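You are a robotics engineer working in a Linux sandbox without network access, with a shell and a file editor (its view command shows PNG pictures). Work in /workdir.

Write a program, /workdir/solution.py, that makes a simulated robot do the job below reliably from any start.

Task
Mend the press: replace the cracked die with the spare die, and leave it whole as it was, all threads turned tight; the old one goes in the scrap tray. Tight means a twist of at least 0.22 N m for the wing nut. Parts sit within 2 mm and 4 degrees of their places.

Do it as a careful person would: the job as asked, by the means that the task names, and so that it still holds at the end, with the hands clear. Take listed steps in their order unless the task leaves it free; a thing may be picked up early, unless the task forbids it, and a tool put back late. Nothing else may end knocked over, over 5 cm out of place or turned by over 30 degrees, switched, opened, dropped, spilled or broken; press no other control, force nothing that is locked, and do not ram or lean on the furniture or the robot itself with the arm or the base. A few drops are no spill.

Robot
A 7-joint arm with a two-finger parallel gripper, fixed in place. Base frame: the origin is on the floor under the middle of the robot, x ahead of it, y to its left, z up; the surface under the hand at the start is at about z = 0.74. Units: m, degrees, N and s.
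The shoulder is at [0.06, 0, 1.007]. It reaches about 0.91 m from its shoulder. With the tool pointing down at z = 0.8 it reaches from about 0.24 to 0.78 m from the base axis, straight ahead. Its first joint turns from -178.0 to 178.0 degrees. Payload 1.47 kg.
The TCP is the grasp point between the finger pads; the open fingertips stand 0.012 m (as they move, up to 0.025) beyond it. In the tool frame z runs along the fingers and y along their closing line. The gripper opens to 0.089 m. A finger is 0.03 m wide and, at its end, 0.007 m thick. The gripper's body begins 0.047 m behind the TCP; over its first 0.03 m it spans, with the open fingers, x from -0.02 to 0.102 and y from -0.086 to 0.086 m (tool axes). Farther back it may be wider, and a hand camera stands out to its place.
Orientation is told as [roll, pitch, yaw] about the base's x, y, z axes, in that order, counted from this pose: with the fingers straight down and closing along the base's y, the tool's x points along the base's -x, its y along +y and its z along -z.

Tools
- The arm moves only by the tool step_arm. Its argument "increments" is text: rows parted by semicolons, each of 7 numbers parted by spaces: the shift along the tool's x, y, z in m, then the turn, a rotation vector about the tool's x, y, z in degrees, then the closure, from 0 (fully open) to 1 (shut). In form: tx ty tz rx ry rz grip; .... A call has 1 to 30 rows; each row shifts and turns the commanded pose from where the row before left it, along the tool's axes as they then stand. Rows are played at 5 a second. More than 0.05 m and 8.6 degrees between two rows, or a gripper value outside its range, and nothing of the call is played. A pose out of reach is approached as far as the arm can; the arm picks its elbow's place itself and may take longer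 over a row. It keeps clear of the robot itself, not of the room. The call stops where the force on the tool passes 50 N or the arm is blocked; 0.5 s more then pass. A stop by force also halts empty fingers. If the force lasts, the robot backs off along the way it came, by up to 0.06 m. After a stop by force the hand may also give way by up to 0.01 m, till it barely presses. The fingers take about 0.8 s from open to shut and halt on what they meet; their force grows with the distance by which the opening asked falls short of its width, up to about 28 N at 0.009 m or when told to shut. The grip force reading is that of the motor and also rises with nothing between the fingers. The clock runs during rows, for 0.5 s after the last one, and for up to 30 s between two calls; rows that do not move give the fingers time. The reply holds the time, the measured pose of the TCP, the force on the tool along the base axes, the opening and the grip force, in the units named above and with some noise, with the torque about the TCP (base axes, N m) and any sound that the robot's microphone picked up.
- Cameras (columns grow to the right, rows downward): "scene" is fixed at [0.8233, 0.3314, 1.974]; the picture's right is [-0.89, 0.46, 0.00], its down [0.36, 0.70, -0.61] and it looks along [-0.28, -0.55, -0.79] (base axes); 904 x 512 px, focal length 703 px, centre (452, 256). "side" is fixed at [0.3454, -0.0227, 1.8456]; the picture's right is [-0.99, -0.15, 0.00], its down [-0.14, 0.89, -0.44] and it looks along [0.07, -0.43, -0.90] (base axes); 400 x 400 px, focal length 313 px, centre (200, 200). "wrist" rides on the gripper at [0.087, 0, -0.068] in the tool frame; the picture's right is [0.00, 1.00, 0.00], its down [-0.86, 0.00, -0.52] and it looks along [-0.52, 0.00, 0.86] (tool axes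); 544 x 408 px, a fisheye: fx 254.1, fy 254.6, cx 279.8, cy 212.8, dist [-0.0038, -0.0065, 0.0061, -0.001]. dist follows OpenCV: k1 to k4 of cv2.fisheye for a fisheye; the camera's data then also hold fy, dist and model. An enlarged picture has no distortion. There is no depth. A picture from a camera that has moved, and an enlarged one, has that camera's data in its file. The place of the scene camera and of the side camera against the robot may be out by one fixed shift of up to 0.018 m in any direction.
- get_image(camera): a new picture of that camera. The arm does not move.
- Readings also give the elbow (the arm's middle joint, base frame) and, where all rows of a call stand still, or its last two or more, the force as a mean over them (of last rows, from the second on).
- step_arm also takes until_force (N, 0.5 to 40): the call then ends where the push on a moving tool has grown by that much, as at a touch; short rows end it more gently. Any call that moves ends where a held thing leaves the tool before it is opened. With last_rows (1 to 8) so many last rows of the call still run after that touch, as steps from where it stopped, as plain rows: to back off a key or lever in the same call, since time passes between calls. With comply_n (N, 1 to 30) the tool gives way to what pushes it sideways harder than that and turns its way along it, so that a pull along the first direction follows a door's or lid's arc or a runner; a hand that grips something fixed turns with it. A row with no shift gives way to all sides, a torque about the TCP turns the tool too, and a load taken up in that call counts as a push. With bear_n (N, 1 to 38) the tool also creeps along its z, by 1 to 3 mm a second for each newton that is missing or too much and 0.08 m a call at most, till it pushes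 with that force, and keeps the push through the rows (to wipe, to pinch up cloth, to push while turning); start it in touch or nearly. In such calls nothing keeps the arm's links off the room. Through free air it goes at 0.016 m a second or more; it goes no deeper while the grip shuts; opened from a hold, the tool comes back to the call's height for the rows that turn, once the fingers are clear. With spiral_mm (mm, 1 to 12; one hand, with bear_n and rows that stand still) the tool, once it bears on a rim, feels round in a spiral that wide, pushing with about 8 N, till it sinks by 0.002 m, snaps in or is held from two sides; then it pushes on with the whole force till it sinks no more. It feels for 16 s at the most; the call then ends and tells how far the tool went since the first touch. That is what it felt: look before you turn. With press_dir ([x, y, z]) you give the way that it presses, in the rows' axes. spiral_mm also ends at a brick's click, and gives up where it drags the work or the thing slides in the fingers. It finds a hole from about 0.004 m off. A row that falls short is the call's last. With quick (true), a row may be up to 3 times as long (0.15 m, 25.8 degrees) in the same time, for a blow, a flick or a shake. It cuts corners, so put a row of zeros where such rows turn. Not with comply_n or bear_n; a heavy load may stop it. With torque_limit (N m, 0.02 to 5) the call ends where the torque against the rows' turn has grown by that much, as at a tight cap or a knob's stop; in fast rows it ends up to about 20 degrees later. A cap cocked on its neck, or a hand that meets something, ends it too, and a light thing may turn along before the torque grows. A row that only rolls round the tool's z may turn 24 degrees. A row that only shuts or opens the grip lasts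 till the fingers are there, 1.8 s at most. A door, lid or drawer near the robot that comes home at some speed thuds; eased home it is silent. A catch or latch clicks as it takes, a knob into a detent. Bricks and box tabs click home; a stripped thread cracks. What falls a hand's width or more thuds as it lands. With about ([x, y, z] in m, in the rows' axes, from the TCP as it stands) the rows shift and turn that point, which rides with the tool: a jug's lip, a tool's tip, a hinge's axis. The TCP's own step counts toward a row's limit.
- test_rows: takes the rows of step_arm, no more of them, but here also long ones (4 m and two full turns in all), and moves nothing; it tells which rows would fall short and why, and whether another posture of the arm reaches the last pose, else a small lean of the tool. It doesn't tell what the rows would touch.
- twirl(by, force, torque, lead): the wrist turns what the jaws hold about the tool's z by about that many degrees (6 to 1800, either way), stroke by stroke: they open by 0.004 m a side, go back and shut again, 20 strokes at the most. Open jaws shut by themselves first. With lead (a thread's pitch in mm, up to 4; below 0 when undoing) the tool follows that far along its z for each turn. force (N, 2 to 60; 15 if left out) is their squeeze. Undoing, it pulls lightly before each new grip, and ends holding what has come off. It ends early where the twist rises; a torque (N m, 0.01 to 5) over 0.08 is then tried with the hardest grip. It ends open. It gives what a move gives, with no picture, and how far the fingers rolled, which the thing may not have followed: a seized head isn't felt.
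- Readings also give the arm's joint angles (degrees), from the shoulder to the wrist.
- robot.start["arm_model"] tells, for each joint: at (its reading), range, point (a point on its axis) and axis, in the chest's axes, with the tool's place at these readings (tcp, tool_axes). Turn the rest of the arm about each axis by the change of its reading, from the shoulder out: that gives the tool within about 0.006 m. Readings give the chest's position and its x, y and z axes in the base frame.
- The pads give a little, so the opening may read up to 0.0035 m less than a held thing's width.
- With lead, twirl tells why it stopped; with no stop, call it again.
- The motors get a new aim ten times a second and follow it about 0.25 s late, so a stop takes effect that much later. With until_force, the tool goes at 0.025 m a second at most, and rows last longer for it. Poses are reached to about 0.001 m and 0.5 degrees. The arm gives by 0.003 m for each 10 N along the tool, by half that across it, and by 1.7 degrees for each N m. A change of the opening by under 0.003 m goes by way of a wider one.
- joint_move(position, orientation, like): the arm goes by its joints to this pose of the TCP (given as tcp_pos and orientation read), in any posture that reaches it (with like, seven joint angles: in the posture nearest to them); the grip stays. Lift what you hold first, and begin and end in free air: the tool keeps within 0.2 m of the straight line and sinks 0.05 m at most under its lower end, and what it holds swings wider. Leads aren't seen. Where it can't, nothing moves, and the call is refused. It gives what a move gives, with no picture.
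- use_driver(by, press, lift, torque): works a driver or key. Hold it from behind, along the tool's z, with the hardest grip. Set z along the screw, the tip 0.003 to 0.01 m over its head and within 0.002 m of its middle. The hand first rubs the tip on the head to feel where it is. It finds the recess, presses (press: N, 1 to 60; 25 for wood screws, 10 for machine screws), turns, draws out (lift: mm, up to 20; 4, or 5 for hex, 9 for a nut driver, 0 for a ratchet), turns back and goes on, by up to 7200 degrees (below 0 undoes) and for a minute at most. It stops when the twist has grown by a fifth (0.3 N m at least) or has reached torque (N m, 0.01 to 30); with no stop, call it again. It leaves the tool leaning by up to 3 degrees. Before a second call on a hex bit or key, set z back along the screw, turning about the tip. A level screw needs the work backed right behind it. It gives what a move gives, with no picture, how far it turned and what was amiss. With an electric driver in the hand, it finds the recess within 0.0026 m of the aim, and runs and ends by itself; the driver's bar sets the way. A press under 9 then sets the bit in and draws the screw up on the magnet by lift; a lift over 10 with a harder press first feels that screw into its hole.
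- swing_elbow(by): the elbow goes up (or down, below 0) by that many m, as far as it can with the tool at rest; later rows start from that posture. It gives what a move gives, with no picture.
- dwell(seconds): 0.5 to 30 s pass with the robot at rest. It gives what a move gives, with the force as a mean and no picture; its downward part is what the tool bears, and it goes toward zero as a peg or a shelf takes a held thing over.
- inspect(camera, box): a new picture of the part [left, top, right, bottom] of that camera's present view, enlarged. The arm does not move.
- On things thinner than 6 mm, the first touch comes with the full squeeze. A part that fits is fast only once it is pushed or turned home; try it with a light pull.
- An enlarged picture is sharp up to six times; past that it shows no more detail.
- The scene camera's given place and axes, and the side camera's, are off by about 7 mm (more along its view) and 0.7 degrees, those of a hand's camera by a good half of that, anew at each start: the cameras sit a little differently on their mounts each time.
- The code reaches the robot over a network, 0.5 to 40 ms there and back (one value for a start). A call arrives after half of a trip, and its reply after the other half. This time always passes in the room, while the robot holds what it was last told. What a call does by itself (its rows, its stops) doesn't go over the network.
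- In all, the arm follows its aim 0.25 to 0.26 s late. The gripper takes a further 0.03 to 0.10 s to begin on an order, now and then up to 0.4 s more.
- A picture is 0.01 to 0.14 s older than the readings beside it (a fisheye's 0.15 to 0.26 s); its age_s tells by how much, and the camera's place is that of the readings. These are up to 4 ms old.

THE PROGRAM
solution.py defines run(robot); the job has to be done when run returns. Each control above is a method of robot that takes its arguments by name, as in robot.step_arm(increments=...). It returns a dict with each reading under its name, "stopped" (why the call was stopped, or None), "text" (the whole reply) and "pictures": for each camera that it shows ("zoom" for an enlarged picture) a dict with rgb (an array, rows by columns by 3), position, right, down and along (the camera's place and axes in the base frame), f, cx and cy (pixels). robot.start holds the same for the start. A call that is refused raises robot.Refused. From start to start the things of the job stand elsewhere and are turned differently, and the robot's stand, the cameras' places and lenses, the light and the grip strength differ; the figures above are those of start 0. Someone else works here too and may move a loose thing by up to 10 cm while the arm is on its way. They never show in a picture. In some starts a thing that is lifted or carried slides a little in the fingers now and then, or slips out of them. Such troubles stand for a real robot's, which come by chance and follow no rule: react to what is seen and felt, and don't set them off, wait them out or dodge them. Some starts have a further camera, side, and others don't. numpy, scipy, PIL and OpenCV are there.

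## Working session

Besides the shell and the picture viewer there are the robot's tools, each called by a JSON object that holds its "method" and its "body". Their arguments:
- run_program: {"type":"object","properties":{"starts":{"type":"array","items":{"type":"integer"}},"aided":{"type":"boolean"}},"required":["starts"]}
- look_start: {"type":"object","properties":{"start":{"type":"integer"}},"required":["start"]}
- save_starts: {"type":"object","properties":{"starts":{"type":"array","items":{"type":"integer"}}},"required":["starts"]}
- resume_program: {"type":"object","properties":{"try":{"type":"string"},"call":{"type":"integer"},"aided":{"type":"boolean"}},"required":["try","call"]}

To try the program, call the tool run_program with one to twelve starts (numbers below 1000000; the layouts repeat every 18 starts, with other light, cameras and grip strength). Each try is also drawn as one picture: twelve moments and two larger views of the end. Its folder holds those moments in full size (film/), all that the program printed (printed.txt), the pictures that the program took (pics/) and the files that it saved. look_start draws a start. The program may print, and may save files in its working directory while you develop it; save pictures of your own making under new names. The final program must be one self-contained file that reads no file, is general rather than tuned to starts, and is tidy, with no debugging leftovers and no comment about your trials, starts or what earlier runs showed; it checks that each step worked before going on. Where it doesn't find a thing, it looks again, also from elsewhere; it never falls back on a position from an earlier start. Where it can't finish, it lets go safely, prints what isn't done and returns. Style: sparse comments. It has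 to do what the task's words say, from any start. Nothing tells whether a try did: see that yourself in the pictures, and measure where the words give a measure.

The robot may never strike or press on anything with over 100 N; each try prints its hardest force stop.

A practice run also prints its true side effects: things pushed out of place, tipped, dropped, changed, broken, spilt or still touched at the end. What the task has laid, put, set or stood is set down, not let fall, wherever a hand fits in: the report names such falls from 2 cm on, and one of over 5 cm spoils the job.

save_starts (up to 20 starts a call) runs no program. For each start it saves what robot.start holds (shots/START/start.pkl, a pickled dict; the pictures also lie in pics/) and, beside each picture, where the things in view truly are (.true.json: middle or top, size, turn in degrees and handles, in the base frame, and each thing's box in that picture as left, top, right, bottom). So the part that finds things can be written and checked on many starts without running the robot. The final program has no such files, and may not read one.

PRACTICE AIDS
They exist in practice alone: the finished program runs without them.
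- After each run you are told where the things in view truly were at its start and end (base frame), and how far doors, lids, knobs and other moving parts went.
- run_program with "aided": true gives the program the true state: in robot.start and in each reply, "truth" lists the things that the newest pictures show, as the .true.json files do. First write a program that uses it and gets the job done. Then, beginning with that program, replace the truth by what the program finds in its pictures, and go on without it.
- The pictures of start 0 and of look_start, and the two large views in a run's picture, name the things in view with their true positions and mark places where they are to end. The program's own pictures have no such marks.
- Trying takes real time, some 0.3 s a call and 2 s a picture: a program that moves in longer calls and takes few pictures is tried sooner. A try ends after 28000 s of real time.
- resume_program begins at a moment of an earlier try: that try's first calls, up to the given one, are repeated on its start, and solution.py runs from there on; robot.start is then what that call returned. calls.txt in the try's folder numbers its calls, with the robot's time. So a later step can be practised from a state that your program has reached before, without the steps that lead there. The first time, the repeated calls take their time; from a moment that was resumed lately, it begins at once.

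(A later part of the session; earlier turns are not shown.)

{"method": "run_program", "body": {"starts": [18,21,23,25,28,30], "aided": true}}

```text
start 18: the program crashed; ended at 19 s after 22 calls; force stops 0; side effects: none; picture: runs/017_start18/film.png
truly, at the start (base frame, m): spare die middle [0.519, -0.54, 0.751], turned -83.0 degrees; brass barrel middle [0.332, -0.481, 0.862], turned -135.0 degrees; press bridge middle [0.332, -0.481, 0.936], turned -135.0 degrees; wing nut middle [0.375, -0.438, 0.929], turned -135.0 degrees; wing nut middle [0.29, -0.523, 0.929], turned -135.0 degrees; scrap tray top [0.173, -0.633, 0.744], turned -135.0 degrees; press stand middle [0.332, -0.481, 0.836], turned -135.0 degrees; scrap tray middle [0.173, -0.633, 0.755], turned -135.0 degrees
truly, at the end (base frame, m): spare die middle [0.519, -0.54, 0.751], turned -83.0 degrees; brass barrel middle [0.332, -0.481, 0.862], turned -135.0 degrees; press bridge middle [0.332, -0.481, 0.936], turned -135.0 degrees; wing nut middle [0.375, -0.438, 0.929], turned -135.0 degrees; wing nut middle [0.29, -0.523, 0.929], turned -135.0 degrees; scrap tray top [0.173, -0.633, 0.744], turned -135.0 degrees; press stand middle [0.332, -0.481, 0.836], turned -135.0 degrees; scrap tray middle [0.173, -0.633, 0.755], turned -135.0 degrees
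mount
start 0.0 [0.519, -0.54, 0.751] rel [-403. -124.  340.] -83 0 0.0887  
REFUSED [-50.6, 6.2, -9.2, 98.4, 1.2, 75.3, -119.3] [-49.  53.  -0.  23. -12. 109. -53.]
before 15.9 [0.519, -0.54, 0.751] rel [152.  58. 281.] 84 0 0.0887  
REFUSED [-46.9, 48.9, -12.9, 29.7, -0.7, 107.6, -69.5] [-49.  59.   0.  23.  -0.  86.  -4.]
look 18.8 [0.519, -0.54, 0.751] rel [150.  55. 281.] 84 0 0.0648  
Traceback (most recent call last):
  File "solution.py", line 149, in run
    jgo(a,[*d[:2],1.04],y); a.move([*d[:2],0.82],tail=0); e=die(a,'low')
    ~~~^^^^^^^^^^^^^^^^^^^
  File "solution.py", line 102, in jgo
    a.last=a.r.joint_move(position=[float(x) for x in p],orientation=[0,0,float(wrap(yaw))],like=[float(x) for x in ik(a.r.start['arm_model'],np.array(p,float),down(yaw))])
           ~~~~~~~~~~~~~~^^^^^^^^^^^^^^^^^^^^^^^^^^^^^^^^^^^^^^^^^^^^^^^^^^^^^^^^^^^^^^^^^^^^^^^^^^^^^^^^^^^^^^^^^^^^^^^^^^^^^^^^^^^^^^^^^^^^^^^^^^^^^^^^^^^^^^^^^^^^^^^^^^^
Refused: it found no way there; nothing moved

start 21: the program ran to its end; ended at 103 s after 67 calls; force stops 0; side effects: none; picture: runs/017_start21/film.png
truly, at the start (base frame, m): spare die middle [0.467, -0.307, 0.751], turned 22.0 degrees; brass barrel middle [0.474, -0.481, 0.862], turned -135.0 degrees; press bridge middle [0.474, -0.481, 0.936], turned -135.0 degrees; wing nut middle [0.516, -0.438, 0.929], turned -135.0 degrees; wing nut middle [0.431, -0.523, 0.929], turned -135.0 degrees; scrap tray top [0.315, -0.633, 0.744], turned -135.0 degrees
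truly, at the end (base frame, m): spare die middle [0.466, -0.308, 0.751], turned 21.0 degrees; brass barrel middle [0.474, -0.481, 0.862], turned -135.0 degrees; press bridge middle [0.474, -0.481, 0.936], turned -135.0 degrees; wing nut middle [0.516, -0.438, 0.929], turned -135.0 degrees; wing nut middle [0.431, -0.523, 0.929], turned -135.0 degrees; scrap tray top [0.315, -0.633, 0.744], turned -135.0 degrees; press stand middle [0.474, -0.481, 0.836], turned -135.0 degrees
 -113 0 0.0648  
shut 28.5 [0.467, -0.307, 0.751] rel [-0.  0. 25.] -113 0 0.0457  
up0.79 29.4 [0.466, -0.307, 0.766] rel [-0.  0. 25.] -113 0 0.0457  
up0.85 30.3 [0.466, -0.307, 0.825] rel [-0.  0. 25.] -113 0 0.0457  
up1.06 32.2 [0.466, -0.307, 1.036] rel [-0.  0. 24.] -113 0 0.0457  
carry 34.9 [0.474, -0.48, 1.056] rel [-1.  0. 25.] -113 0 0.0457  
back 37.5 [0.467, -0.307, 1.036] rel [-0. -0. 24.] -113 0 0.0457  
down 42.0 [0.467, -0.307, 0.751] rel [-1. -0. 25.] -113 0 0.0457 stopped in row 7: the force on the tool changed by as much as was asked; the commanded pose now lies on the row's line, as far along as the tool got 
free 45.6 [0.467, -0.308, 0.751] rel [  0.   0. 308.] -113 0 0.0653  
look 48.7 [0.467, -0.308, 0.751] rel [-89.   0. 292.] -113 0 0.0653  
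low 52.1 [0.467, -0.308, 0.751] rel [-2. -0. 69.] -113 0 0.0653  
at 54.7 [0.467, -0.308, 0.751] rel [-0. -1. 24.] -113 0 0.0653  
shut 56.3 [0.466, -0.308, 0.751] rel [-1.  1. 24.] -113 0 0.0452  
up0.79 57.2 [0.467, -0.307, 0.766] rel [-1. -0. 24.] -113 0 0.0452  
up0.85 58.1 [0.465, -0.307, 0.826] rel [-1. -0. 24.] -113 0 0.0452  
up1.06 60.0 [0.467, -0.307, 1.036] rel [-1. -0. 24.] -113 0 0.0452  
carry 62.6 [0.473, -0.479, 1.056] rel [-1. -0. 24.] -113 0 0.0452  
back 65.2 [0.466, -0.308, 1.036] rel [-1.  0. 24.] -113 0 0.0452  
down 69.7 [0.466, -0.308, 0.751] rel [-1.  0. 24.] -113 0 0.0452 stopped in row 7: the force on the tool changed by as much as was asked; the commanded pose now lies on the row's line, as far along as the tool got 
free 73.4 [0.466, -0.308, 0.751] rel [ -1.   0. 310.] -114 0 0.0654  
look 77.1 [0.466, -0.308, 0.751] rel [-88.   1. 292.] -114 0 0.0654  
low 81.3 [0.466, -0.308, 0.751] rel [-1. -1. 69.] -114 0 0.0654  
at 83.8 [0.466, -0.308, 0.751] rel [-0.  0. 23.] -114 0 0.0654  
shut 85.4 [0.466, -0.308, 0.751] rel [-0.  0. 24.] -114 0 0.0456  
up0.79 86.2 [0.465, -0.308, 0.766] rel [-0. -0. 24.] -114 0 0.0456  
up0.85 87.1 [0.466, -0.308, 0.825] rel [-0. -1. 24.] -114 0 0.0456  
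up1.06 89.2 [0.466, -0.308, 1.037] rel [ 0.  0. 23.] -114 0 0.0456  
carry 91.8 [0.474, -0.48, 1.057] rel [-0. -0. 24.] -114 0 0.0456  
back 94.4 [0.466, -0.309, 1.036] rel [ 0.  0. 24.] -114 0 0.0456  
down 99.0 [0.466, -0.308, 0.751] rel [-0.  1. 24.] -114 0 0.0456 stopped in row 7: the force on the tool changed by as much as was asked; the commanded pose now lies on the row's line, as far along as the tool got 
free 102.6 [0.466, -0.308, 0.751] rel [  1.   1. 309.] -114 0 0.0654

start 23: the program crashed; ended at 19 s after 22 calls; force stops 0; side effects: none; picture: runs/017_start23/film.png
truly, at the start (base frame, m): spare die middle [0.692, -0.288, 0.751], turned 108.0 degrees; brass barrel middle [0.474, -0.41, 0.862], turned -135.0 degrees; press bridge middle [0.474, -0.41, 0.936], turned -135.0 degrees; wing nut middle [0.516, -0.368, 0.929], turned -135.0 degrees; wing nut middle [0.431, -0.453, 0.929], turned -135.0 degrees; scrap tray top [0.315, -0.562, 0.744], turned -135.0 degrees; press stand middle [0.474, -0.41, 0.836], turned -135.0 degrees
truly, at the end (base frame, m): spare die middle [0.692, -0.288, 0.751], turned 108.0 degrees; brass barrel middle [0.474, -0.41, 0.862], turned -135.0 degrees; press bridge middle [0.474, -0.41, 0.936], turned -135.0 degrees; wing nut middle [0.516, -0.368, 0.929], turned -135.0 degrees; wing nut middle [0.431, -0.453, 0.929], turned -135.0 degrees; scrap tray top [0.315, -0.562, 0.744], turned -135.0 degrees; press stand middle [0.474, -0.41, 0.836], turned -135.0 degrees; leaflet middle [0.909, -0.449, 0.873], turned -125.0 degrees; scrap tray middle [0.315, -0.562, 0.755], turned -135.0 degrees
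mount
start 0.0 [0.692, -0.288, 0.751] rel [-238. -119.  381.] 108 0 0.0887  
REFUSED [-44.1, 12.0, 0.9, 90.9, -0.4, 76.8, -118.4] [-34.  54.  -0.  23. -12. 105. -53.]
before 16.1 [0.692, -0.288, 0.751] rel [236.   1. 269.] -109 0 0.0887  
REFUSED [-35.1, 53.0, -4.9, 22.2, -5.2, 109.2, -76.3] [-27.  58.   0.  23.  -0.  88.  18.]
look 19.0 [0.692, -0.288, 0.751] rel [221. -11. 271.] -104 0 0.0647  
Traceback (most recent call last):
  File "solution.py", line 149, in run
    jgo(a,[*d[:2],1.04],y); a.move([*d[:2],0.82],tail=0); e=die(a,'low')
    ~~~^^^^^^^^^^^^^^^^^^^
  File "solution.py", line 102, in jgo
    a.last=a.r.joint_move(position=[float(x) for x in p],orientation=[0,0,float(wrap(yaw))],like=[float(x) for x in ik(a.r.start['arm_model'],np.array(p,float),down(yaw))])
           ~~~~~~~~~~~~~~^^^^^^^^^^^^^^^^^^^^^^^^^^^^^^^^^^^^^^^^^^^^^^^^^^^^^^^^^^^^^^^^^^^^^^^^^^^^^^^^^^^^^^^^^^^^^^^^^^^^^^^^^^^^^^^^^^^^^^^^^^^^^^^^^^^^^^^^^^^^^^^^^^^
Refused: it found no way there; nothing moved

start 25: the program ran to its end; ended at 89 s after 61 calls; force stops 0; side effects: none; picture: runs/017_start25/film.png
truly, at the start (base frame, m): spare die middle [0.442, 0.239, 0.751], turned -84.0 degrees; brass barrel middle [0.525, 0.045, 0.862], turned -90.0 degrees; press bridge middle [0.525, 0.045, 0.936], turned -90.0 degrees; wing nut middle [0.525, 0.105, 0.929], turned -90.0 degrees; wing nut middle [0.525, -0.015, 0.929], turned -90.0 degrees; scrap tray top [0.52, -0.175, 0.744], turned -90.0 degrees; press stand middle [0.525, 0.045, 0.836], turned -90.0 degrees
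truly, at the end (base frame, m): spare die middle [0.382, 0.281, 0.751], turned -84.0 degrees; brass barrel middle [0.525, 0.045, 0.862], turned -90.0 degrees; press bridge middle [0.525, 0.045, 0.936], turned -90.0 degrees; wing nut middle [0.525, 0.105, 0.929], turned -90.0 degrees; wing nut middle [0.525, -0.015, 0.929], turned -90.0 degrees; scrap tray top [0.52, -0.175, 0.744], turned -90.0 degrees; press stand middle [0.525, 0.045, 0.836], turned -90.0 degrees
mount
start 0.0 [0.442, 0.239, 0.751] rel [-86. 126. 406.] -84 0 0.0887  
before 15.6 [0.442, 0.239, 0.751] rel [-228.  -94.  389.] 151 0 0.0887  
look 19.8 [0.442, 0.239, 0.751] rel [-89.   1. 292.] 51 0 0.0648  
low 23.2 [0.442, 0.239, 0.751] rel [ 1. -0. 71.] 51 0 0.0648  
at 25.8 [0.442, 0.239, 0.751] rel [ 0. -0. 24.] 51 0 0.0648  
shut 27.5 [0.442, 0.239, 0.751] rel [-0. -0. 25.] 50 0 0.0461  
up0.79 28.4 [0.441, 0.24, 0.765] rel [-0. -1. 25.] 50 0 0.0461  
up0.85 29.3 [0.442, 0.238, 0.825] rel [ 0.  0. 25.] 50 0 0.0461  
up1.06 31.3 [0.442, 0.237, 1.035] rel [-0.  0. 25.] 50 0 0.0461  
carry 33.3 [0.525, 0.046, 1.055] rel [ 0.  0. 24.] 50 0 0.0461  
back 35.3 [0.442, 0.238, 1.035] rel [-0. -0. 25.] 50 0 0.0461  
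down 40.6 [0.442, 0.238, 0.751] rel [-0.  0. 25.] 50 0 0.0461 stopped in row 7: the force on the tool changed by as much as was asked; the commanded pose now lies on the row's line, as far along as the tool got 
free 44.5 [0.442, 0.239, 0.751] rel [ -1.   0. 310.] 50 0 0.0652  
look 47.4 [0.442, 0.239, 0.751] rel [-89.   0. 292.] 50 0 0.0652  
low 50.9 [0.436, 0.243, 0.751] rel [-2. -7. 70.] 50 0 0.0652  
at 54.4 [0.38, 0.28, 0.751] rel [-13. -66.  25.] 51 0 0.0652  
shut 55.7 [0.38, 0.28, 0.751] rel [-13. -66.  25.] 51 0 0.0  
up0.79 56.5 [0.38, 0.28, 0.751] rel [-14. -66.  40.] 51 0 0.0  
up0.85 57.4 [0.38, 0.28, 0.751] rel [-14. -65.  99.] 51 0 0.0  
up1.06 59.4 [0.38, 0.28, 0.751] rel [-14. -66. 310.] 51 0 0.0  
lost 59.4 [0.38, 0.28, 0.751] rel [-14. -66. 310.] 51 0 0.0  
look 64.4 [0.38, 0.28, 0.751] rel [-89.   0. 292.] 51 0 0.0651  
low 67.8 [0.38, 0.28, 0.751] rel [-0. -1. 69.] 51 0 0.0651  
at 70.4 [0.38, 0.28, 0.751] rel [ 1. -0. 24.] 51 0 0.0651  
shut 72.0 [0.381, 0.28, 0.751] rel [ 1.  0. 24.] 51 0 0.0461  
up0.79 72.8 [0.38, 0.28, 0.766] rel [ 1.  1. 24.] 51 0 0.0461  
up0.85 73.7 [0.378, 0.279, 0.825] rel [ 0. -0. 24.] 51 0 0.0461  
up1.06 75.7 [0.38, 0.278, 1.033] rel [ 1. -0. 25.] 51 0 0.0461  
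carry 77.9 [0.525, 0.046, 1.056] rel [ 1.  0. 24.] 51 0 0.0461  
back 80.1 [0.382, 0.28, 1.035] rel [ 1. -0. 25.] 51 0 0.0461  
down 85.4 [0.382, 0.281, 0.751] rel [ 2.  0. 25.] 51 0 0.0461 stopped in row 7: the force on the tool changed by as much as was asked; the commanded pose now lies on the row's line, as far along as the tool got 
free 89.3 [0.382, 0.281, 0.751] rel [  1.  -0. 310.] 51 0 0.0652

start 28: the program crashed; ended at 21 s after 22 calls; force stops 0; side effects: none; picture: runs/017_start28/film.png
truly, at the start (base frame, m): spare die middle [0.663, -0.32, 0.751], turned 6.0 degrees; brass barrel middle [0.474, -0.481, 0.862], turned -135.0 degrees; press bridge middle [0.474, -0.481, 0.936], turned -135.0 degrees; wing nut middle [0.516, -0.439, 0.929], turned -135.0 degrees; wing nut middle [0.431, -0.523, 0.929], turned -135.0 degrees; scrap tray top [0.315, -0.633, 0.744], turned -135.0 degrees; press stand middle [0.474, -0.481, 0.836], turned -135.0 degrees
truly, at the end (base frame, m): spare die middle [0.663, -0.32, 0.751], turned 6.0 degrees; brass barrel middle [0.474, -0.481, 0.862], turned -135.0 degrees; press bridge middle [0.474, -0.481, 0.936], turned -135.0 degrees; wing nut middle [0.516, -0.439, 0.929], turned -135.0 degrees; wing nut middle [0.431, -0.523, 0.929], turned -135.0 degrees; scrap tray top [0.315, -0.633, 0.744], turned -135.0 degrees; press stand middle [0.474, -0.481, 0.836], turned -135.0 degrees
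mount
start 0.0 [0.663, -0.32, 0.751] rel [-390.  -46.  339.] 6 0 0.089  
REFUSED [-49.1, 24.0, 1.4, 74.1, -0.5, 81.8, -118.4] [-39.  55.  -1.  23. -12.  99. -54.]
before 16.3 [0.663, -0.32, 0.751] rel [241.  17. 273.] 139 0 0.089  
REFUSED [-42.8, 55.4, -3.7, 19.4, -3.2, 106.9, -92.3] [-30.  58.   0.  23.  -0.  90.  15.]
look 21.0 [0.663, -0.32, 0.751] rel [103.  54. 304.] -164 0 0.0646  
Traceback (most recent call last):
  File "solution.py", line 149, in run
    jgo(a,[*d[:2],1.04],y); a.move([*d[:2],0.82],tail=0); e=die(a,'low')
    ~~~^^^^^^^^^^^^^^^^^^^
  File "solution.py", line 102, in jgo
    a.last=a.r.joint_move(position=[float(x) for x in p],orientation=[0,0,float(wrap(yaw))],like=[float(x) for x in ik(a.r.start['arm_model'],np.array(p,float),down(yaw))])
           ~~~~~~~~~~~~~~^^^^^^^^^^^^^^^^^^^^^^^^^^^^^^^^^^^^^^^^^^^^^^^^^^^^^^^^^^^^^^^^^^^^^^^^^^^^^^^^^^^^^^^^^^^^^^^^^^^^^^^^^^^^^^^^^^^^^^^^^^^^^^^^^^^^^^^^^^^^^^^^^^^
Refused: it found no way there; nothing moved

start 30: the program crashed; ended at 20 s after 22 calls; force stops 0; side effects: none; picture: runs/017_start30/film.png
truly, at the start (base frame, m): spare die middle [0.626, -0.361, 0.751], turned -174.0 degrees; brass barrel middle [0.403, -0.41, 0.862], turned -135.0 degrees; press bridge middle [0.403, -0.41, 0.936], turned -135.0 degrees; wing nut middle [0.445, -0.368, 0.929], turned -135.0 degrees; wing nut middle [0.361, -0.453, 0.929], turned -135.0 degrees; cracked die middle [0.403, -0.41, 0.815], turned -135.0 degrees; scrap tray top [0.244, -0.562, 0.744], turned -135.0 degrees; press stand middle [0.403, -0.41, 0.836], turned -135.0 degrees
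truly, at the end (base frame, m): spare die middle [0.626, -0.361, 0.751], turned -174.0 degrees; brass barrel middle [0.403, -0.41, 0.862], turned -135.0 degrees; press bridge middle [0.403, -0.41, 0.936], turned -135.0 degrees; wing nut middle [0.445, -0.368, 0.929], turned -135.0 degrees; wing nut middle [0.361, -0.453, 0.929], turned -135.0 degrees; cracked die middle [0.403, -0.41, 0.815], turned -135.0 degrees; scrap tray top [0.244, -0.562, 0.744], turned -135.0 degrees; press stand middle [0.403, -0.41, 0.836], turned -135.0 degrees; scrap tray middle [0.244, -0.562, 0.755], turned -135.0 degrees
mount
start 0.0 [0.626, -0.361, 0.751] rel [-217. -183.  339.] -174 0 0.0888  
REFUSED [-41.3, 2.9, -7.5, 102.3, 0.4, 75.0, -118.9] [-38.  52.  -0.  23. -12. 111. -53.]
before 16.6 [0.626, -0.361, 0.751] rel [205. -21. 272.] -13 0 0.0888  
REFUSED [-38.1, 49.7, -5.8, 27.1, -6.8, 110.5, -62.9] [-34.  57.  -0.  23.   0.  91.  11.]
look 19.7 [0.626, -0.361, 0.751] rel [200. -23. 273.] -12 0 0.065  
Traceback (most recent call last):
  File "solution.py", line 149, in run
    jgo(a,[*d[:2],1.04],y); a.move([*d[:2],0.82],tail=0); e=die(a,'low')
    ~~~^^^^^^^^^^^^^^^^^^^
  File "solution.py", line 102, in jgo
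    a.last=a.r.joint_move(position=[float(x) for x in p],orientation=[0,0,float(wrap(yaw))],like=[float(x) for x in ik(a.r.start['arm_model'],np.array(p,float),down(yaw))])
           ~~~~~~~~~~~~~~^^^^^^^^^^^^^^^^^^^^^^^^^^^^^^^^^^^^^^^^^^^^^^^^^^^^^^^^^^^^^^^^^^^^^^^^^^^^^^^^^^^^^^^^^^^^^^^^^^^^^^^^^^^^^^^^^^^^^^^^^^^^^^^^^^^^^^^^^^^^^^^^^^^
Refused: it found no way there; nothing moved
```

```bash
cd /workdir; ls -la . dev runs; cat dev/lib0.py
```

```text
.:
total 40
drwxr-xr-x  7 agent agent 4096 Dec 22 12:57 .
drwxr-xr-x 22 root  root  4096 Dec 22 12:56 ..
drwxr-xr-x  2 agent agent 4096 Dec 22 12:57 dev
drwxr-xr-x  2 agent agent 4096 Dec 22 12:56 pics
drwxr-xr-x 23 agent agent 4096 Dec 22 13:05 runs
drwxr-xr-x 20 agent agent 4096 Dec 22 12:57 shots
-rw-r--r--  1 agent agent 9083 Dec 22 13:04 solution.py
drwxr-xr-x  3 agent agent 4096 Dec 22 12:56 start0

dev:
total 36
drwxr-xr-x 2 agent agent 4096 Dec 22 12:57 .
drwxr-xr-x 7 agent agent 4096 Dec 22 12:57 ..
-rw-r--r-- 1 agent agent 3174 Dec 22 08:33 aided.py
-rw-r--r-- 1 agent agent 3481 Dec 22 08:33 aided2.py
-rw-r--r-- 1 agent agent 6372 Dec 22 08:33 lib0.py
-rw-r--r-- 1 agent agent  612 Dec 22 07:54 mont.py
-rw-r--r-- 1 agent agent  148 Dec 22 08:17 pp.sh

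runs:
total 92
drwxr-xr-x 23 agent agent 4096 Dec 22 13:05 .
drwxr-xr-x  7 agent agent 4096 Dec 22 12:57 ..
drwxr-xr-x  2 agent agent 4096 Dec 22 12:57 002_start13
drwxr-xr-x  2 agent agent 4096 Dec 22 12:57 003_start13
drwxr-xr-x  2 agent agent 4096 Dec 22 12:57 004_start13
drwxr-xr-x  2 agent agent 4096 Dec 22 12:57 005_start13
drwxr-xr-x  2 agent agent 4096 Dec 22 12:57 006_start13
drwxr-xr-x  2 agent agent 4096 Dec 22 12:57 007_start13
drwxr-xr-x  2 agent agent 4096 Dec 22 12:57 008_start13
drwxr-xr-x  2 agent agent 4096 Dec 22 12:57 009_start13
drwxr-xr-x  2 agent agent 4096 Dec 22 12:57 010_start13
drwxr-xr-x  2 agent agent 4096 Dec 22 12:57 011_start13
drwxr-xr-x  2 agent agent 4096 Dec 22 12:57 012_start13
drwxr-xr-x  2 agent agent 4096 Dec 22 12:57 013_start13
drwxr-xr-x  2 agent agent 4096 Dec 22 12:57 014_start13
drwxr-xr-x  2 agent agent 4096 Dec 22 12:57 015_start13
drwxr-xr-x  2 agent agent 4096 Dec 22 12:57 016_start13
drwxr-xr-x  4 agent agent 4096 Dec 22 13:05 017_start18
drwxr-xr-x  4 agent agent 4096 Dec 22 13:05 017_start21
drwxr-xr-x  4 agent agent 4096 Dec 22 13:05 017_start23
drwxr-xr-x  4 agent agent 4096 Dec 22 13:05 017_start25
drwxr-xr-x  4 agent agent 4096 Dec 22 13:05 017_start28
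drwxr-xr-x  4 agent agent 4096 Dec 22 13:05 017_start30
import numpy as np, pickle, time
from scipy.spatial.transform import Rotation as Rot
from PIL import Image
R0=np.diag([-1.,1.,-1.])
def down(yaw): return Rot.from_euler('z',yaw,degrees=True).as_matrix()@R0
class Arm:
    def __init__(s,robot):
        s.r=robot; s.last=robot.start; s.grip=0. if robot.start['opening']>0.085 else 1.; s.sync()
    @property
    def p(s): return np.array(s.last['tcp_pos'])
    @property
    def R(s): return Rot.from_euler('xyz',s.last['orientation'],degrees=True).as_matrix()@R0
    def show(s,tag=''):
        l=s.last
        print(tag,'t',l['t'],'p',l['tcp_pos'],'o',l['orientation'],'F',l['contact_force'],'M',l['moment'],'op',l['opening'],'gf',l['gripper_force'],'j7',l['joint angles'][6],'mF',l.get('mean force'),'err',np.round((s.p-s.cp)*1000,1),(l['stopped'] or '')[:150])
    def sync(s): s.cp,s.cR=s.p,s.R
    def rows(s,rows,**k):
        txt='; '.join(' '.join(f'{v:.6f}' for v in r) for r in rows)
        s.last=s.r.step_arm(increments=txt,**k)
        p0=s.cp.copy()
        for r in rows:
            s.cp=s.cp+s.cR@np.array(r[:3]); s.cR=s.cR@Rot.from_rotvec(r[3:6],degrees=True).as_matrix()
        if s.last['stopped'] or 'bear_n' in k or 'comply_n' in k:
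            d=s.cp-p0
            if 'until_force' in k and np.linalg.norm(d)>1e-6: 
                d/=np.linalg.norm(d); s.cp=p0+d*(d@(s.p-p0))
            else: s.sync()
        return s.last
    def twirl(s,**k):
        s.last=s.r.twirl(**k); s.sync(); s.grip=1. if s.last['gripper_force']>3 else 1-s.last['opening']/0.0889; return s.last
    def move(s,p=None,R=None,grip=None,step=0.03,ang=8,tail=1,**k):
        p0,Ra=s.cp,s.cR
        p=p0 if p is None else np.array(p,float); R=Ra if R is None else R
        if grip is not None: s.grip=grip
        rv=Rot.from_matrix(Ra.T@R).as_rotvec(degrees=True)
        n=max(1,int(np.ceil(max(np.linalg.norm(p-p0)/step,np.linalg.norm(rv)/ang))))
        rows=[];Rc=Ra
        for i in range(n):
            rows.append([*(Rc.T@(p-p0)/n),*(rv/n),s.grip]); Rc=Rc@Rot.from_rotvec(rv/n,degrees=True).as_matrix()
        rows+=[[0,0,0,0,0,0,s.grip]]*tail
        for i in range(0,len(rows),30):
            s.rows(rows[i:i+30],**k)
            if s.last['stopped']: break
        return s.last
    def hold(s,grip=None,n=3,**k):
        if grip is not None: s.grip=grip
        return s.rows([[0,0,0,0,0,0,s.grip]]*n,**k)
    def snap(s,name,cam='wrist',box=None):
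        r=s.r.get_image(camera=cam) if box is None else s.r.inspect(camera=cam,box=[int(b) for b in box])
        pic=list(r['pictures'].values())[0]
        d=dict(pic=dict(pic),last={k:v for k,v in s.last.items() if k!='pictures'},truth=r.get('truth'))
        pickle.dump(d,open(name+'.pkl','wb'))
        return pic
def project(c,P):
    P=np.atleast_2d(P)-c['position']
    q=P@np.array([c['right'],c['down'],c['along']]).T
    if c.get('model')=='fisheye':
        r=np.hypot(q[:,0],q[:,1]); th=np.arctan2(r,q[:,2]); k=c['dist']
        d=th*(1+k[0]*th**2+k[1]*th**4+k[2]*th**6+k[3]*th**8)/np.maximum(r,1e-9)
        return np.c_[c['f']*q[:,0]*d+c['cx'],c['fy']*q[:,1]*d+c['cy']]
    return np.c_[c['f']*q[:,0]/q[:,2]+c['cx'],c['f']*q[:,1]/q[:,2]+c['cy']]
def truth(r,name): return [t for t in r['truth'] if t['name']==name]
def zoom(a,name,P,half=0.06,cam='scene'):
    c=a.r.start['pictures'].get(cam) if cam!='wrist' else None
    if c is None:
        R=a.R
        c=dict(position=a.p+R@[0.087,0,-0.068],right=R@[0,1,0],down=R@[-0.8556,0,-0.5178],along=R@[-0.5178,0,0.8556],f=254.1,fy=254.6,cx=279.8,cy=212.8,dist=[0,0,0,0],model='fisheye')
        if cam!='wrist': c=a.fixed.setdefault(cam,None) or a.r.get_image(camera=cam)['pictures'][cam]; a.fixed[cam]=c
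    u=project(c,P)[0]; h=half*c['f']/np.linalg.norm(np.array(P)-c['position'])
    H,W=c['rgb'].shape[:2] if 'rgb' in c else (408,544)
    u=np.clip(u,h,[W-h,H-h])
    return a.snap(name,cam,[u[0]-h,u[1]-h,u[0]+h,u[1]+h])
Arm.fixed={}

def brief(r,*names):
    return [(t['name'],t.get('centre'),t['yaw'],t.get('tilt')) for t in r.get('truth',[]) if t['name'] in names]
def tail(r): return ' | '.join(r['text'].split('\n')[-3:]).split('1.0]]')[-1]
def G(w): return 1-w/0.0889
def yaw_of(R): return np.degrees(np.arctan2(-R[1,0],-R[0,0]))
def wrap(x,p=360): return (x+p/2)%p-p/2
def azim(p): return np.degrees(np.arctan2(p[1],p[0]-0.06))
def j7_at(a,p,yaw):
    return wrap(a.last['joint angles'][6]+azim(p)-azim(a.cp)-(yaw-yaw_of(a.cR)))
def pick_yaw(a,p,yaws,want=0): return min(yaws,key=lambda y:abs(j7_at(a,p,y)-want))
def go(a,p,yaw,grip=None,step=0.03,**k):
    j=j7_at(a,p,yaw); dy=a.last['joint angles'][6]+azim(p)-azim(a.cp)-j
    p0=a.cp.copy(); y0=yaw_of(a.cR); n=1 if abs(dy)<150 else 2 if abs(dy)<300 else 3
    for i in range(1,n+1): a.move(p0+(np.array(p)-p0)*i/n,down(y0+dy*i/n),grip=grip,step=step,tail=2 if i==n else 0,**k)
def settle(a,p,R=None,tol=0.0004,n=4):
    for i in range(n):
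        e=np.array(p)-a.p
        if np.hypot(*e[:2])<tol and abs(e[2])<2*tol: break
        a.move(a.cp+e*0.7,tail=1)
def see(a,name,near=None):
    for cam in ['wrist','scene','side']:
        t=[x for x in a.r.get_image(camera=cam)['truth'] if x['name']==name and 'centre' in x]
        if near is not None: t=[x for x in t if np.linalg.norm(np.array(x['centre'][:2])-near[:2])<0.11]; t.sort(key=lambda x:np.linalg.norm(np.array(x['centre'][:2])-near[:2]))
        if t: return np.array(t[0]['centre']),t[0]['yaw'],t[0]['tilt']
    print('NOT SEEN',name)
def jgo(a,p,yaw,tilt=None):
    f=azim(p); j7=wrap(f+180-yaw)
    a.last=a.r.joint_move(position=[float(x) for x in p],orientation=[0,0,float(wrap(yaw))],like=[float(x) for x in ik(a.r.start['arm_model'],np.array(p,float),down(yaw))])
    a.cp=np.array(p,float); a.cR=down(yaw)
def pick_yaw(a,p,yaws,want=0): return min(yaws,key=lambda y:abs(wrap(azim(p)+180-y)-want))
def fk(m,q):
    p=np.array(m['tcp']); R=np.array(m['tool_axes']).T
    for i in reversed(range(7)):
        r=Rot.from_rotvec(np.array(m['axis'][i])*(q[i]-m['at'][i]),degrees=True).as_matrix(); o=np.array(m['point'][i])
        p=o+r@(p-o); R=r@R
    return p+[0,0,1.007],R
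def ik(m,p,R):
    from scipy.optimize import least_squares
    f=azim(p); q0=np.array([f,10,0,100,0,80,wrap(f+180-yaw_of(R))])
    def res(q):
        P,Q=fk(m,q); return np.r_[(P-p)*1000,Rot.from_matrix(Q@R.T).as_rotvec(degrees=True)*5,q[2]]
    return least_squares(res,q0).x
```

```bash
cd /workdir; cat dev/aided2.py; cat solution.py | tail -80; cat shots/0/*.true.json 2>/dev/null | head -100; ls shots/0 shots/0/pics
```

```text
def travel(a,p,yaw,grip=None,hi=HI):
    a.move([*a.cp[:2],hi],step=0.03,tail=0,grip=grip) if a.cp[2]<hi-0.001 else a.hold(grip,1)
    t=a.last['t']; jgo(a,[p[0],p[1],hi],yaw); 
def probe(a,name,c,zs,above,offs,force=5):
    for o in offs:
        s=see(a,name,a.p); xy=c[:2]-(s[0]-a.p)[:2]+a.R[:2,:2]@np.array(o)*1e-3
        a.move([*xy,zs+above],step=0.01,tail=2); settle(a,[*xy,zs+above]); p0=a.p
        a.move([*a.cp[:2],zs-0.004],step=0.002,until_force=force,tail=0); a.hold(n=3)
        print(name,'off',o,'short mm',round((a.p[2]-zs)*1000,1),'side',np.round(a.R.T@(a.p-p0)*1000,1)[:2],'mF',a.last['mean force'],'M',a.last['moment'],see(a,name,a.p))
        if o is not offs[-1]: a.move(a.cp+[0,0,above+0.002],step=0.005,tail=0)
def run(robot):
    a=Arm(robot); strip(a,robot); cy=-135; c=see(a,'press stand')[0]; c[2]=0.81
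    Y=pick_yaw(a,c,[cy+37,cy-37,cy+143,cy-143])
    for i,y in enumerate([Y,Y+106]):
        travel(a,c,y,G(0.07),hi=1.0); a.move([*c[:2],0.93],tail=3); zoom(a,f'stand{i}',c,0.11,'wrist'); zoom(a,f'hole{i}',c,0.04,'wrist')
    d,_,_=see(a,'spare die')
    travel(a,d,Y,hi=1.0); a.move([*d[:2],0.83],tail=3); zoom(a,'spare',d,0.04,'wrist')
    a.move([*d[:2],0.775],step=0.01,tail=2); a.hold(1,1); a.hold(n=2); a.show('shut'); zs=a.p[2]+0.064
    a.move([*a.cp[:2],1.0],tail=2); zoom(a,'spare_h',a.p-[0,0,0.025],0.04,'wrist'); zoom(a,'spare_s',a.p-[0,0,0.025],0.04)
    travel(a,c,Y,hi=1.0); a.move([*c[:2],zs+0.02],tail=2)
    probe(a,'spare die',c,zs,0.012,[(3,0),(2,0),(0,1.5),(0,0)])
    a.hold(G(0.06),1); a.move([*c[:2],0.90],tail=3); print(see(a,'spare die')); zoom(a,'seated',c,0.04,'wrist')
    b,_,_=see(a,'brass barrel')
    grasp(a,b[:2],Y,0.827,0.068); zs=a.p[2]+0.078
    travel(a,c,Y); a.move([*c[:2],zs+0.02],tail=2)
    probe(a,'brass barrel',c,zs,0.012,[(3,0),(2,0),(0,1.5),(0,0)])
    a.hold(G(0.068),1); a.move([*c[:2],0.98],tail=3); print(see(a,'brass barrel')); zoom(a,'barrel',c+[0,0,0.06],0.07,'wrist')
    b,by,_=see(a,'press bridge'); y=pick_yaw(a,c,[by+90,by-90])
    grasp(a,b[:2],y,0.843,0.035); zs=a.p[2]+0.148
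    travel(a,c,y,hi=1.07)
    probe(a,'press bridge',c,zs,0.03,[(3,0),(2,0),(0,1.5),(0,0)])
    a.hold(G(0.035),1); a.move([*c[:2],1.06],tail=3); print(see(a,'press bridge'),see(a,'press stand'))
    n,ny,_=see(a,'wing nut',np.array([0.39,-0.22,0.75])); s=c+0.06*np.array([0.7071,0.7071,0])
    y=pick_yaw(a,s,[ny,ny+180],-90)
    grasp(a,n[:2],y,0.7795,0.02); zs=a.p[2]+0.178
    travel(a,s,y)
    probe(a,'wing nut',s,zs,0.017,[(3,0),(2,0),(0,1.5),(0,0)],force=3)
    for k in range(16):
        if k==0: a.rows([[0,0,0,0,0,15,1]]*12,bear_n=4); a.hold(n=2)
        else:
            a.rows([[0,0,0,0,0,22.5 if k<10 else 6,1]]*(8 if k<10 else 30),torque_limit=0.15)
        st=a.last['stopped']; a.show(f'on {k}')
        if k<2:
            a.rows([[0,0,-0.003,0,0,0,1]]+[[0]*6+[1]]*3); a.show('pull'); a.rows([[0,0,0.003,0,0,0,1]]); print(see(a,'wing nut',s))
        if st and k>3: break
        g=G(0.02); a.grip=g; z=a.p[2]
        a.rows([[0]*6+[g],[0,0,-0.012,0,0,0,g],[0]*6+[g]]); jgo(a,[s[0],s[1],z+0.012],y); a.move([s[0],s[1],max(z-0.0007,0.9575)],step=0.008); a.hold(1,1)
    for k in range(10):
        m=np.mean([robot.dwell(seconds=0.5)['moment'][2] for _ in range(3)]); print('  M',round(m,3),a.last['orientation'],a.last['opening'])
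        if m>0.33: break
        a.rows([[0,0,0,0,0,1.5,1]])
    a.hold(G(0.02),1); a.move(a.cp+[0,0,0.05]); print(see(a,'wing nut',s),see(a,'press stand'))
    return [(t['name'],t.get('centre'),t['yaw'],t.get('tilt')) for t in r.get('truth',[]) if t['name'] in names]
def tail(r): return ' | '.join(r['text'].split('\n')[-3:]).split('1.0]]')[-1]
def G(w): return 1-w/0.0889
def yaw_of(R): return np.degrees(np.arctan2(-R[1,0],-R[0,0]))
def wrap(x,p=360): return (x+p/2)%p-p/2
def azim(p): return np.degrees(np.arctan2(p[1],p[0]-0.06))
def j7_at(a,p,yaw):
    return wrap(a.last['joint angles'][6]+azim(p)-azim(a.cp)-(yaw-yaw_of(a.cR)))
def pick_yaw(a,p,yaws,want=0): return min(yaws,key=lambda y:abs(j7_at(a,p,y)-want))
def go(a,p,yaw,grip=None,step=0.03,**k):
    j=j7_at(a,p,yaw); dy=a.last['joint angles'][6]+azim(p)-azim(a.cp)-j
    p0=a.cp.copy(); y0=yaw_of(a.cR); n=1 if abs(dy)<150 else 2 if abs(dy)<300 else 3
    for i in range(1,n+1): a.move(p0+(np.array(p)-p0)*i/n,down(y0+dy*i/n),grip=grip,step=step,tail=2 if i==n else 0,**k)
def settle(a,p,R=None,tol=0.0004,n=4):
    for i in range(n):
        e=np.array(p)-a.p
        if np.hypot(*e[:2])<tol and abs(e[2])<2*tol: break
        a.move(a.cp+e*0.7,tail=1)
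def see(a,name,near=None):
    for cam in ['wrist','scene','side']:
        t=[x for x in a.r.get_image(camera=cam)['truth'] if x['name']==name and 'centre' in x]
        if near is not None: t=[x for x in t if np.linalg.norm(np.array(x['centre'][:2])-near[:2])<0.11]; t.sort(key=lambda x:np.linalg.norm(np.array(x['centre'][:2])-near[:2]))
        if t: return np.array(t[0]['centre']),t[0]['yaw'],t[0]['tilt']
    print('NOT SEEN',name)
def jgo(a,p,yaw,tilt=None):
    f=azim(p); j7=wrap(f+180-yaw)
    a.last=a.r.joint_move(position=[float(x) for x in p],orientation=[0,0,float(wrap(yaw))],like=[float(x) for x in ik(a.r.start['arm_model'],np.array(p,float),down(yaw))])
    a.cp=np.array(p,float); a.cR=down(yaw)
def pick_yaw(a,p,yaws,want=0): return min(yaws,key=lambda y:abs(wrap(azim(p)+180-y)-want))
def fk(m,q):
    p=np.array(m['tcp']); R=np.array(m['tool_axes']).T
    for i in reversed(range(7)):
        r=Rot.from_rotvec(np.array(m['axis'][i])*(q[i]-m['at'][i]),degrees=True).as_matrix(); o=np.array(m['point'][i])
        p=o+r@(p-o); R=r@R
    return p+[0,0,1.007],R
def ik(m,p,R):
    from scipy.optimize import least_squares
    f=azim(p); q0=np.array([f,10,0,100,0,80,wrap(f+180-yaw_of(R))])
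    def res(q):
        P,Q=fk(m,q); return np.r_[(P-p)*1000,Rot.from_matrix(Q@R.T).as_rotvec(degrees=True)*5,q[2]]
    return least_squares(res,q0).x
CAM=np.array([0.0866,0,-0.0674])
def look_pose(target,j7,tilt,dist,side=0):
    R=down(azim(target)+180-j7)@Rot.from_euler('y',tilt,degrees=True).as_matrix()
    ray=R@Rot.from_euler('y',-26,degrees=True).apply([0,0,1])
    return target-dist*ray-R@CAM+side*R[:,1],R
def jpose(a,p,R):
    q=ik(a.r.start['arm_model'],p,R); t=a.last['t']
    try: a.last=a.r.joint_move(position=[float(x) for x in p],orientation=[float(x) for x in Rot.from_matrix(R@R0.T).as_euler('xyz',degrees=True)],like=[float(x) for x in q])
    except a.r.Refused: print('REFUSED',a.last['joint angles'],np.round(q)); a.move(p,R); return
    a.cp,a.cR=np.array(p),R
def die(a,tag):
    t=[x for x in a.last.get('truth',[]) if x['name']=='spare die']
    if not t: print(tag,'not in truth',a.last['stopped']); return
    t=t[0]; rel=np.round(a.R.T@(np.array(t['centre'])-a.p)*1000)
    print(tag,a.last['t'],t['centre'],'rel',rel,round(wrap(t['yaw']-yaw_of(a.R))),t['tilt'],a.last['opening'],a.last['stopped'] or '',a.last['text'].split('1.0]]')[-1].strip()[:150] if 'sound' in a.last['text'] else '')
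    return np.array(t['centre'])
def run(robot):
    a=Arm(robot); print('mount')
    c=np.array(truth(robot.start,'brass barrel')[0]['centre']); T=np.array([c[0],c[1],0.86])
    die(a,'start')
    js=[120,0,-120] if a.last['joint angles'][6]>0 else [-120,0,120]
    for i,(j7,tilt,dist,side) in enumerate([(js[0],0,0.29,0.04),(js[1],25,0.27,-0.04),(js[2],0,0.27,-0.03),(js[2]/2,-15,0.33,0.05)]):
        p,R=look_pose(T,j7,tilt,dist,side); jpose(a,p,R); a.last=robot.dwell(seconds=0.5)
        zoom(a,f'cal{i}',T,0.135,'wrist')
    a.snap('scene','scene'); a.last=robot.dwell(seconds=0.5); d=die(a,'before')
    if d is None: d=np.array(truth(robot.start,'spare die')[0]['centre'])
    for rep in range(3):
        y=pick_yaw(a,d,[45,135,-135,-45]); p,R=look_pose(d,wrap(azim(d)+180-y),0,0.40); jpose(a,p,R); a.hold(G(0.065),1)
        if rep==0: a.snap('wide'); zoom(a,'die',d,0.13,'wrist')
        else: a.snap(f'wide{rep}')
        a.last=robot.dwell(seconds=0.5); d=die(a,'look')
        if d is None: return
        jgo(a,[*d[:2],1.04],y); a.move([*d[:2],0.82],tail=0); e=die(a,'low')
        if np.linalg.norm(e-d)>0.004: d=e; a.move([*d[:2],0.82]); 
        a.move([*d[:2],0.775],step=0.01,until_force=8); die(a,'at'); a.hold(1,1); die(a,'shut')
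        for z in [0.79,0.85,1.06]: a.move([*d[:2],z],tail=0); die(a,f'up{z}')
        if a.last['opening']<0.03: d=die(a,'lost'); continue
        jgo(a,[*c[:2],1.08],y); die(a,'carry'); jgo(a,[*d[:2],1.06],y); die(a,'back')
        a.move([*d[:2],0.79],tail=0); a.move([*d[:2],0.77],step=0.003,until_force=3); die(a,'down'); a.hold(G(0.065),1); a.move([*d[:2],1.06]); d=die(a,'free')
shots/0:
pics
start.pkl

shots/0/pics:
000_scene.json
000_scene.png
000_scene.true.json
000_side.json
000_side.png
000_side.true.json
000_wrist.json
000_wrist.png
000_wrist.true.json
```

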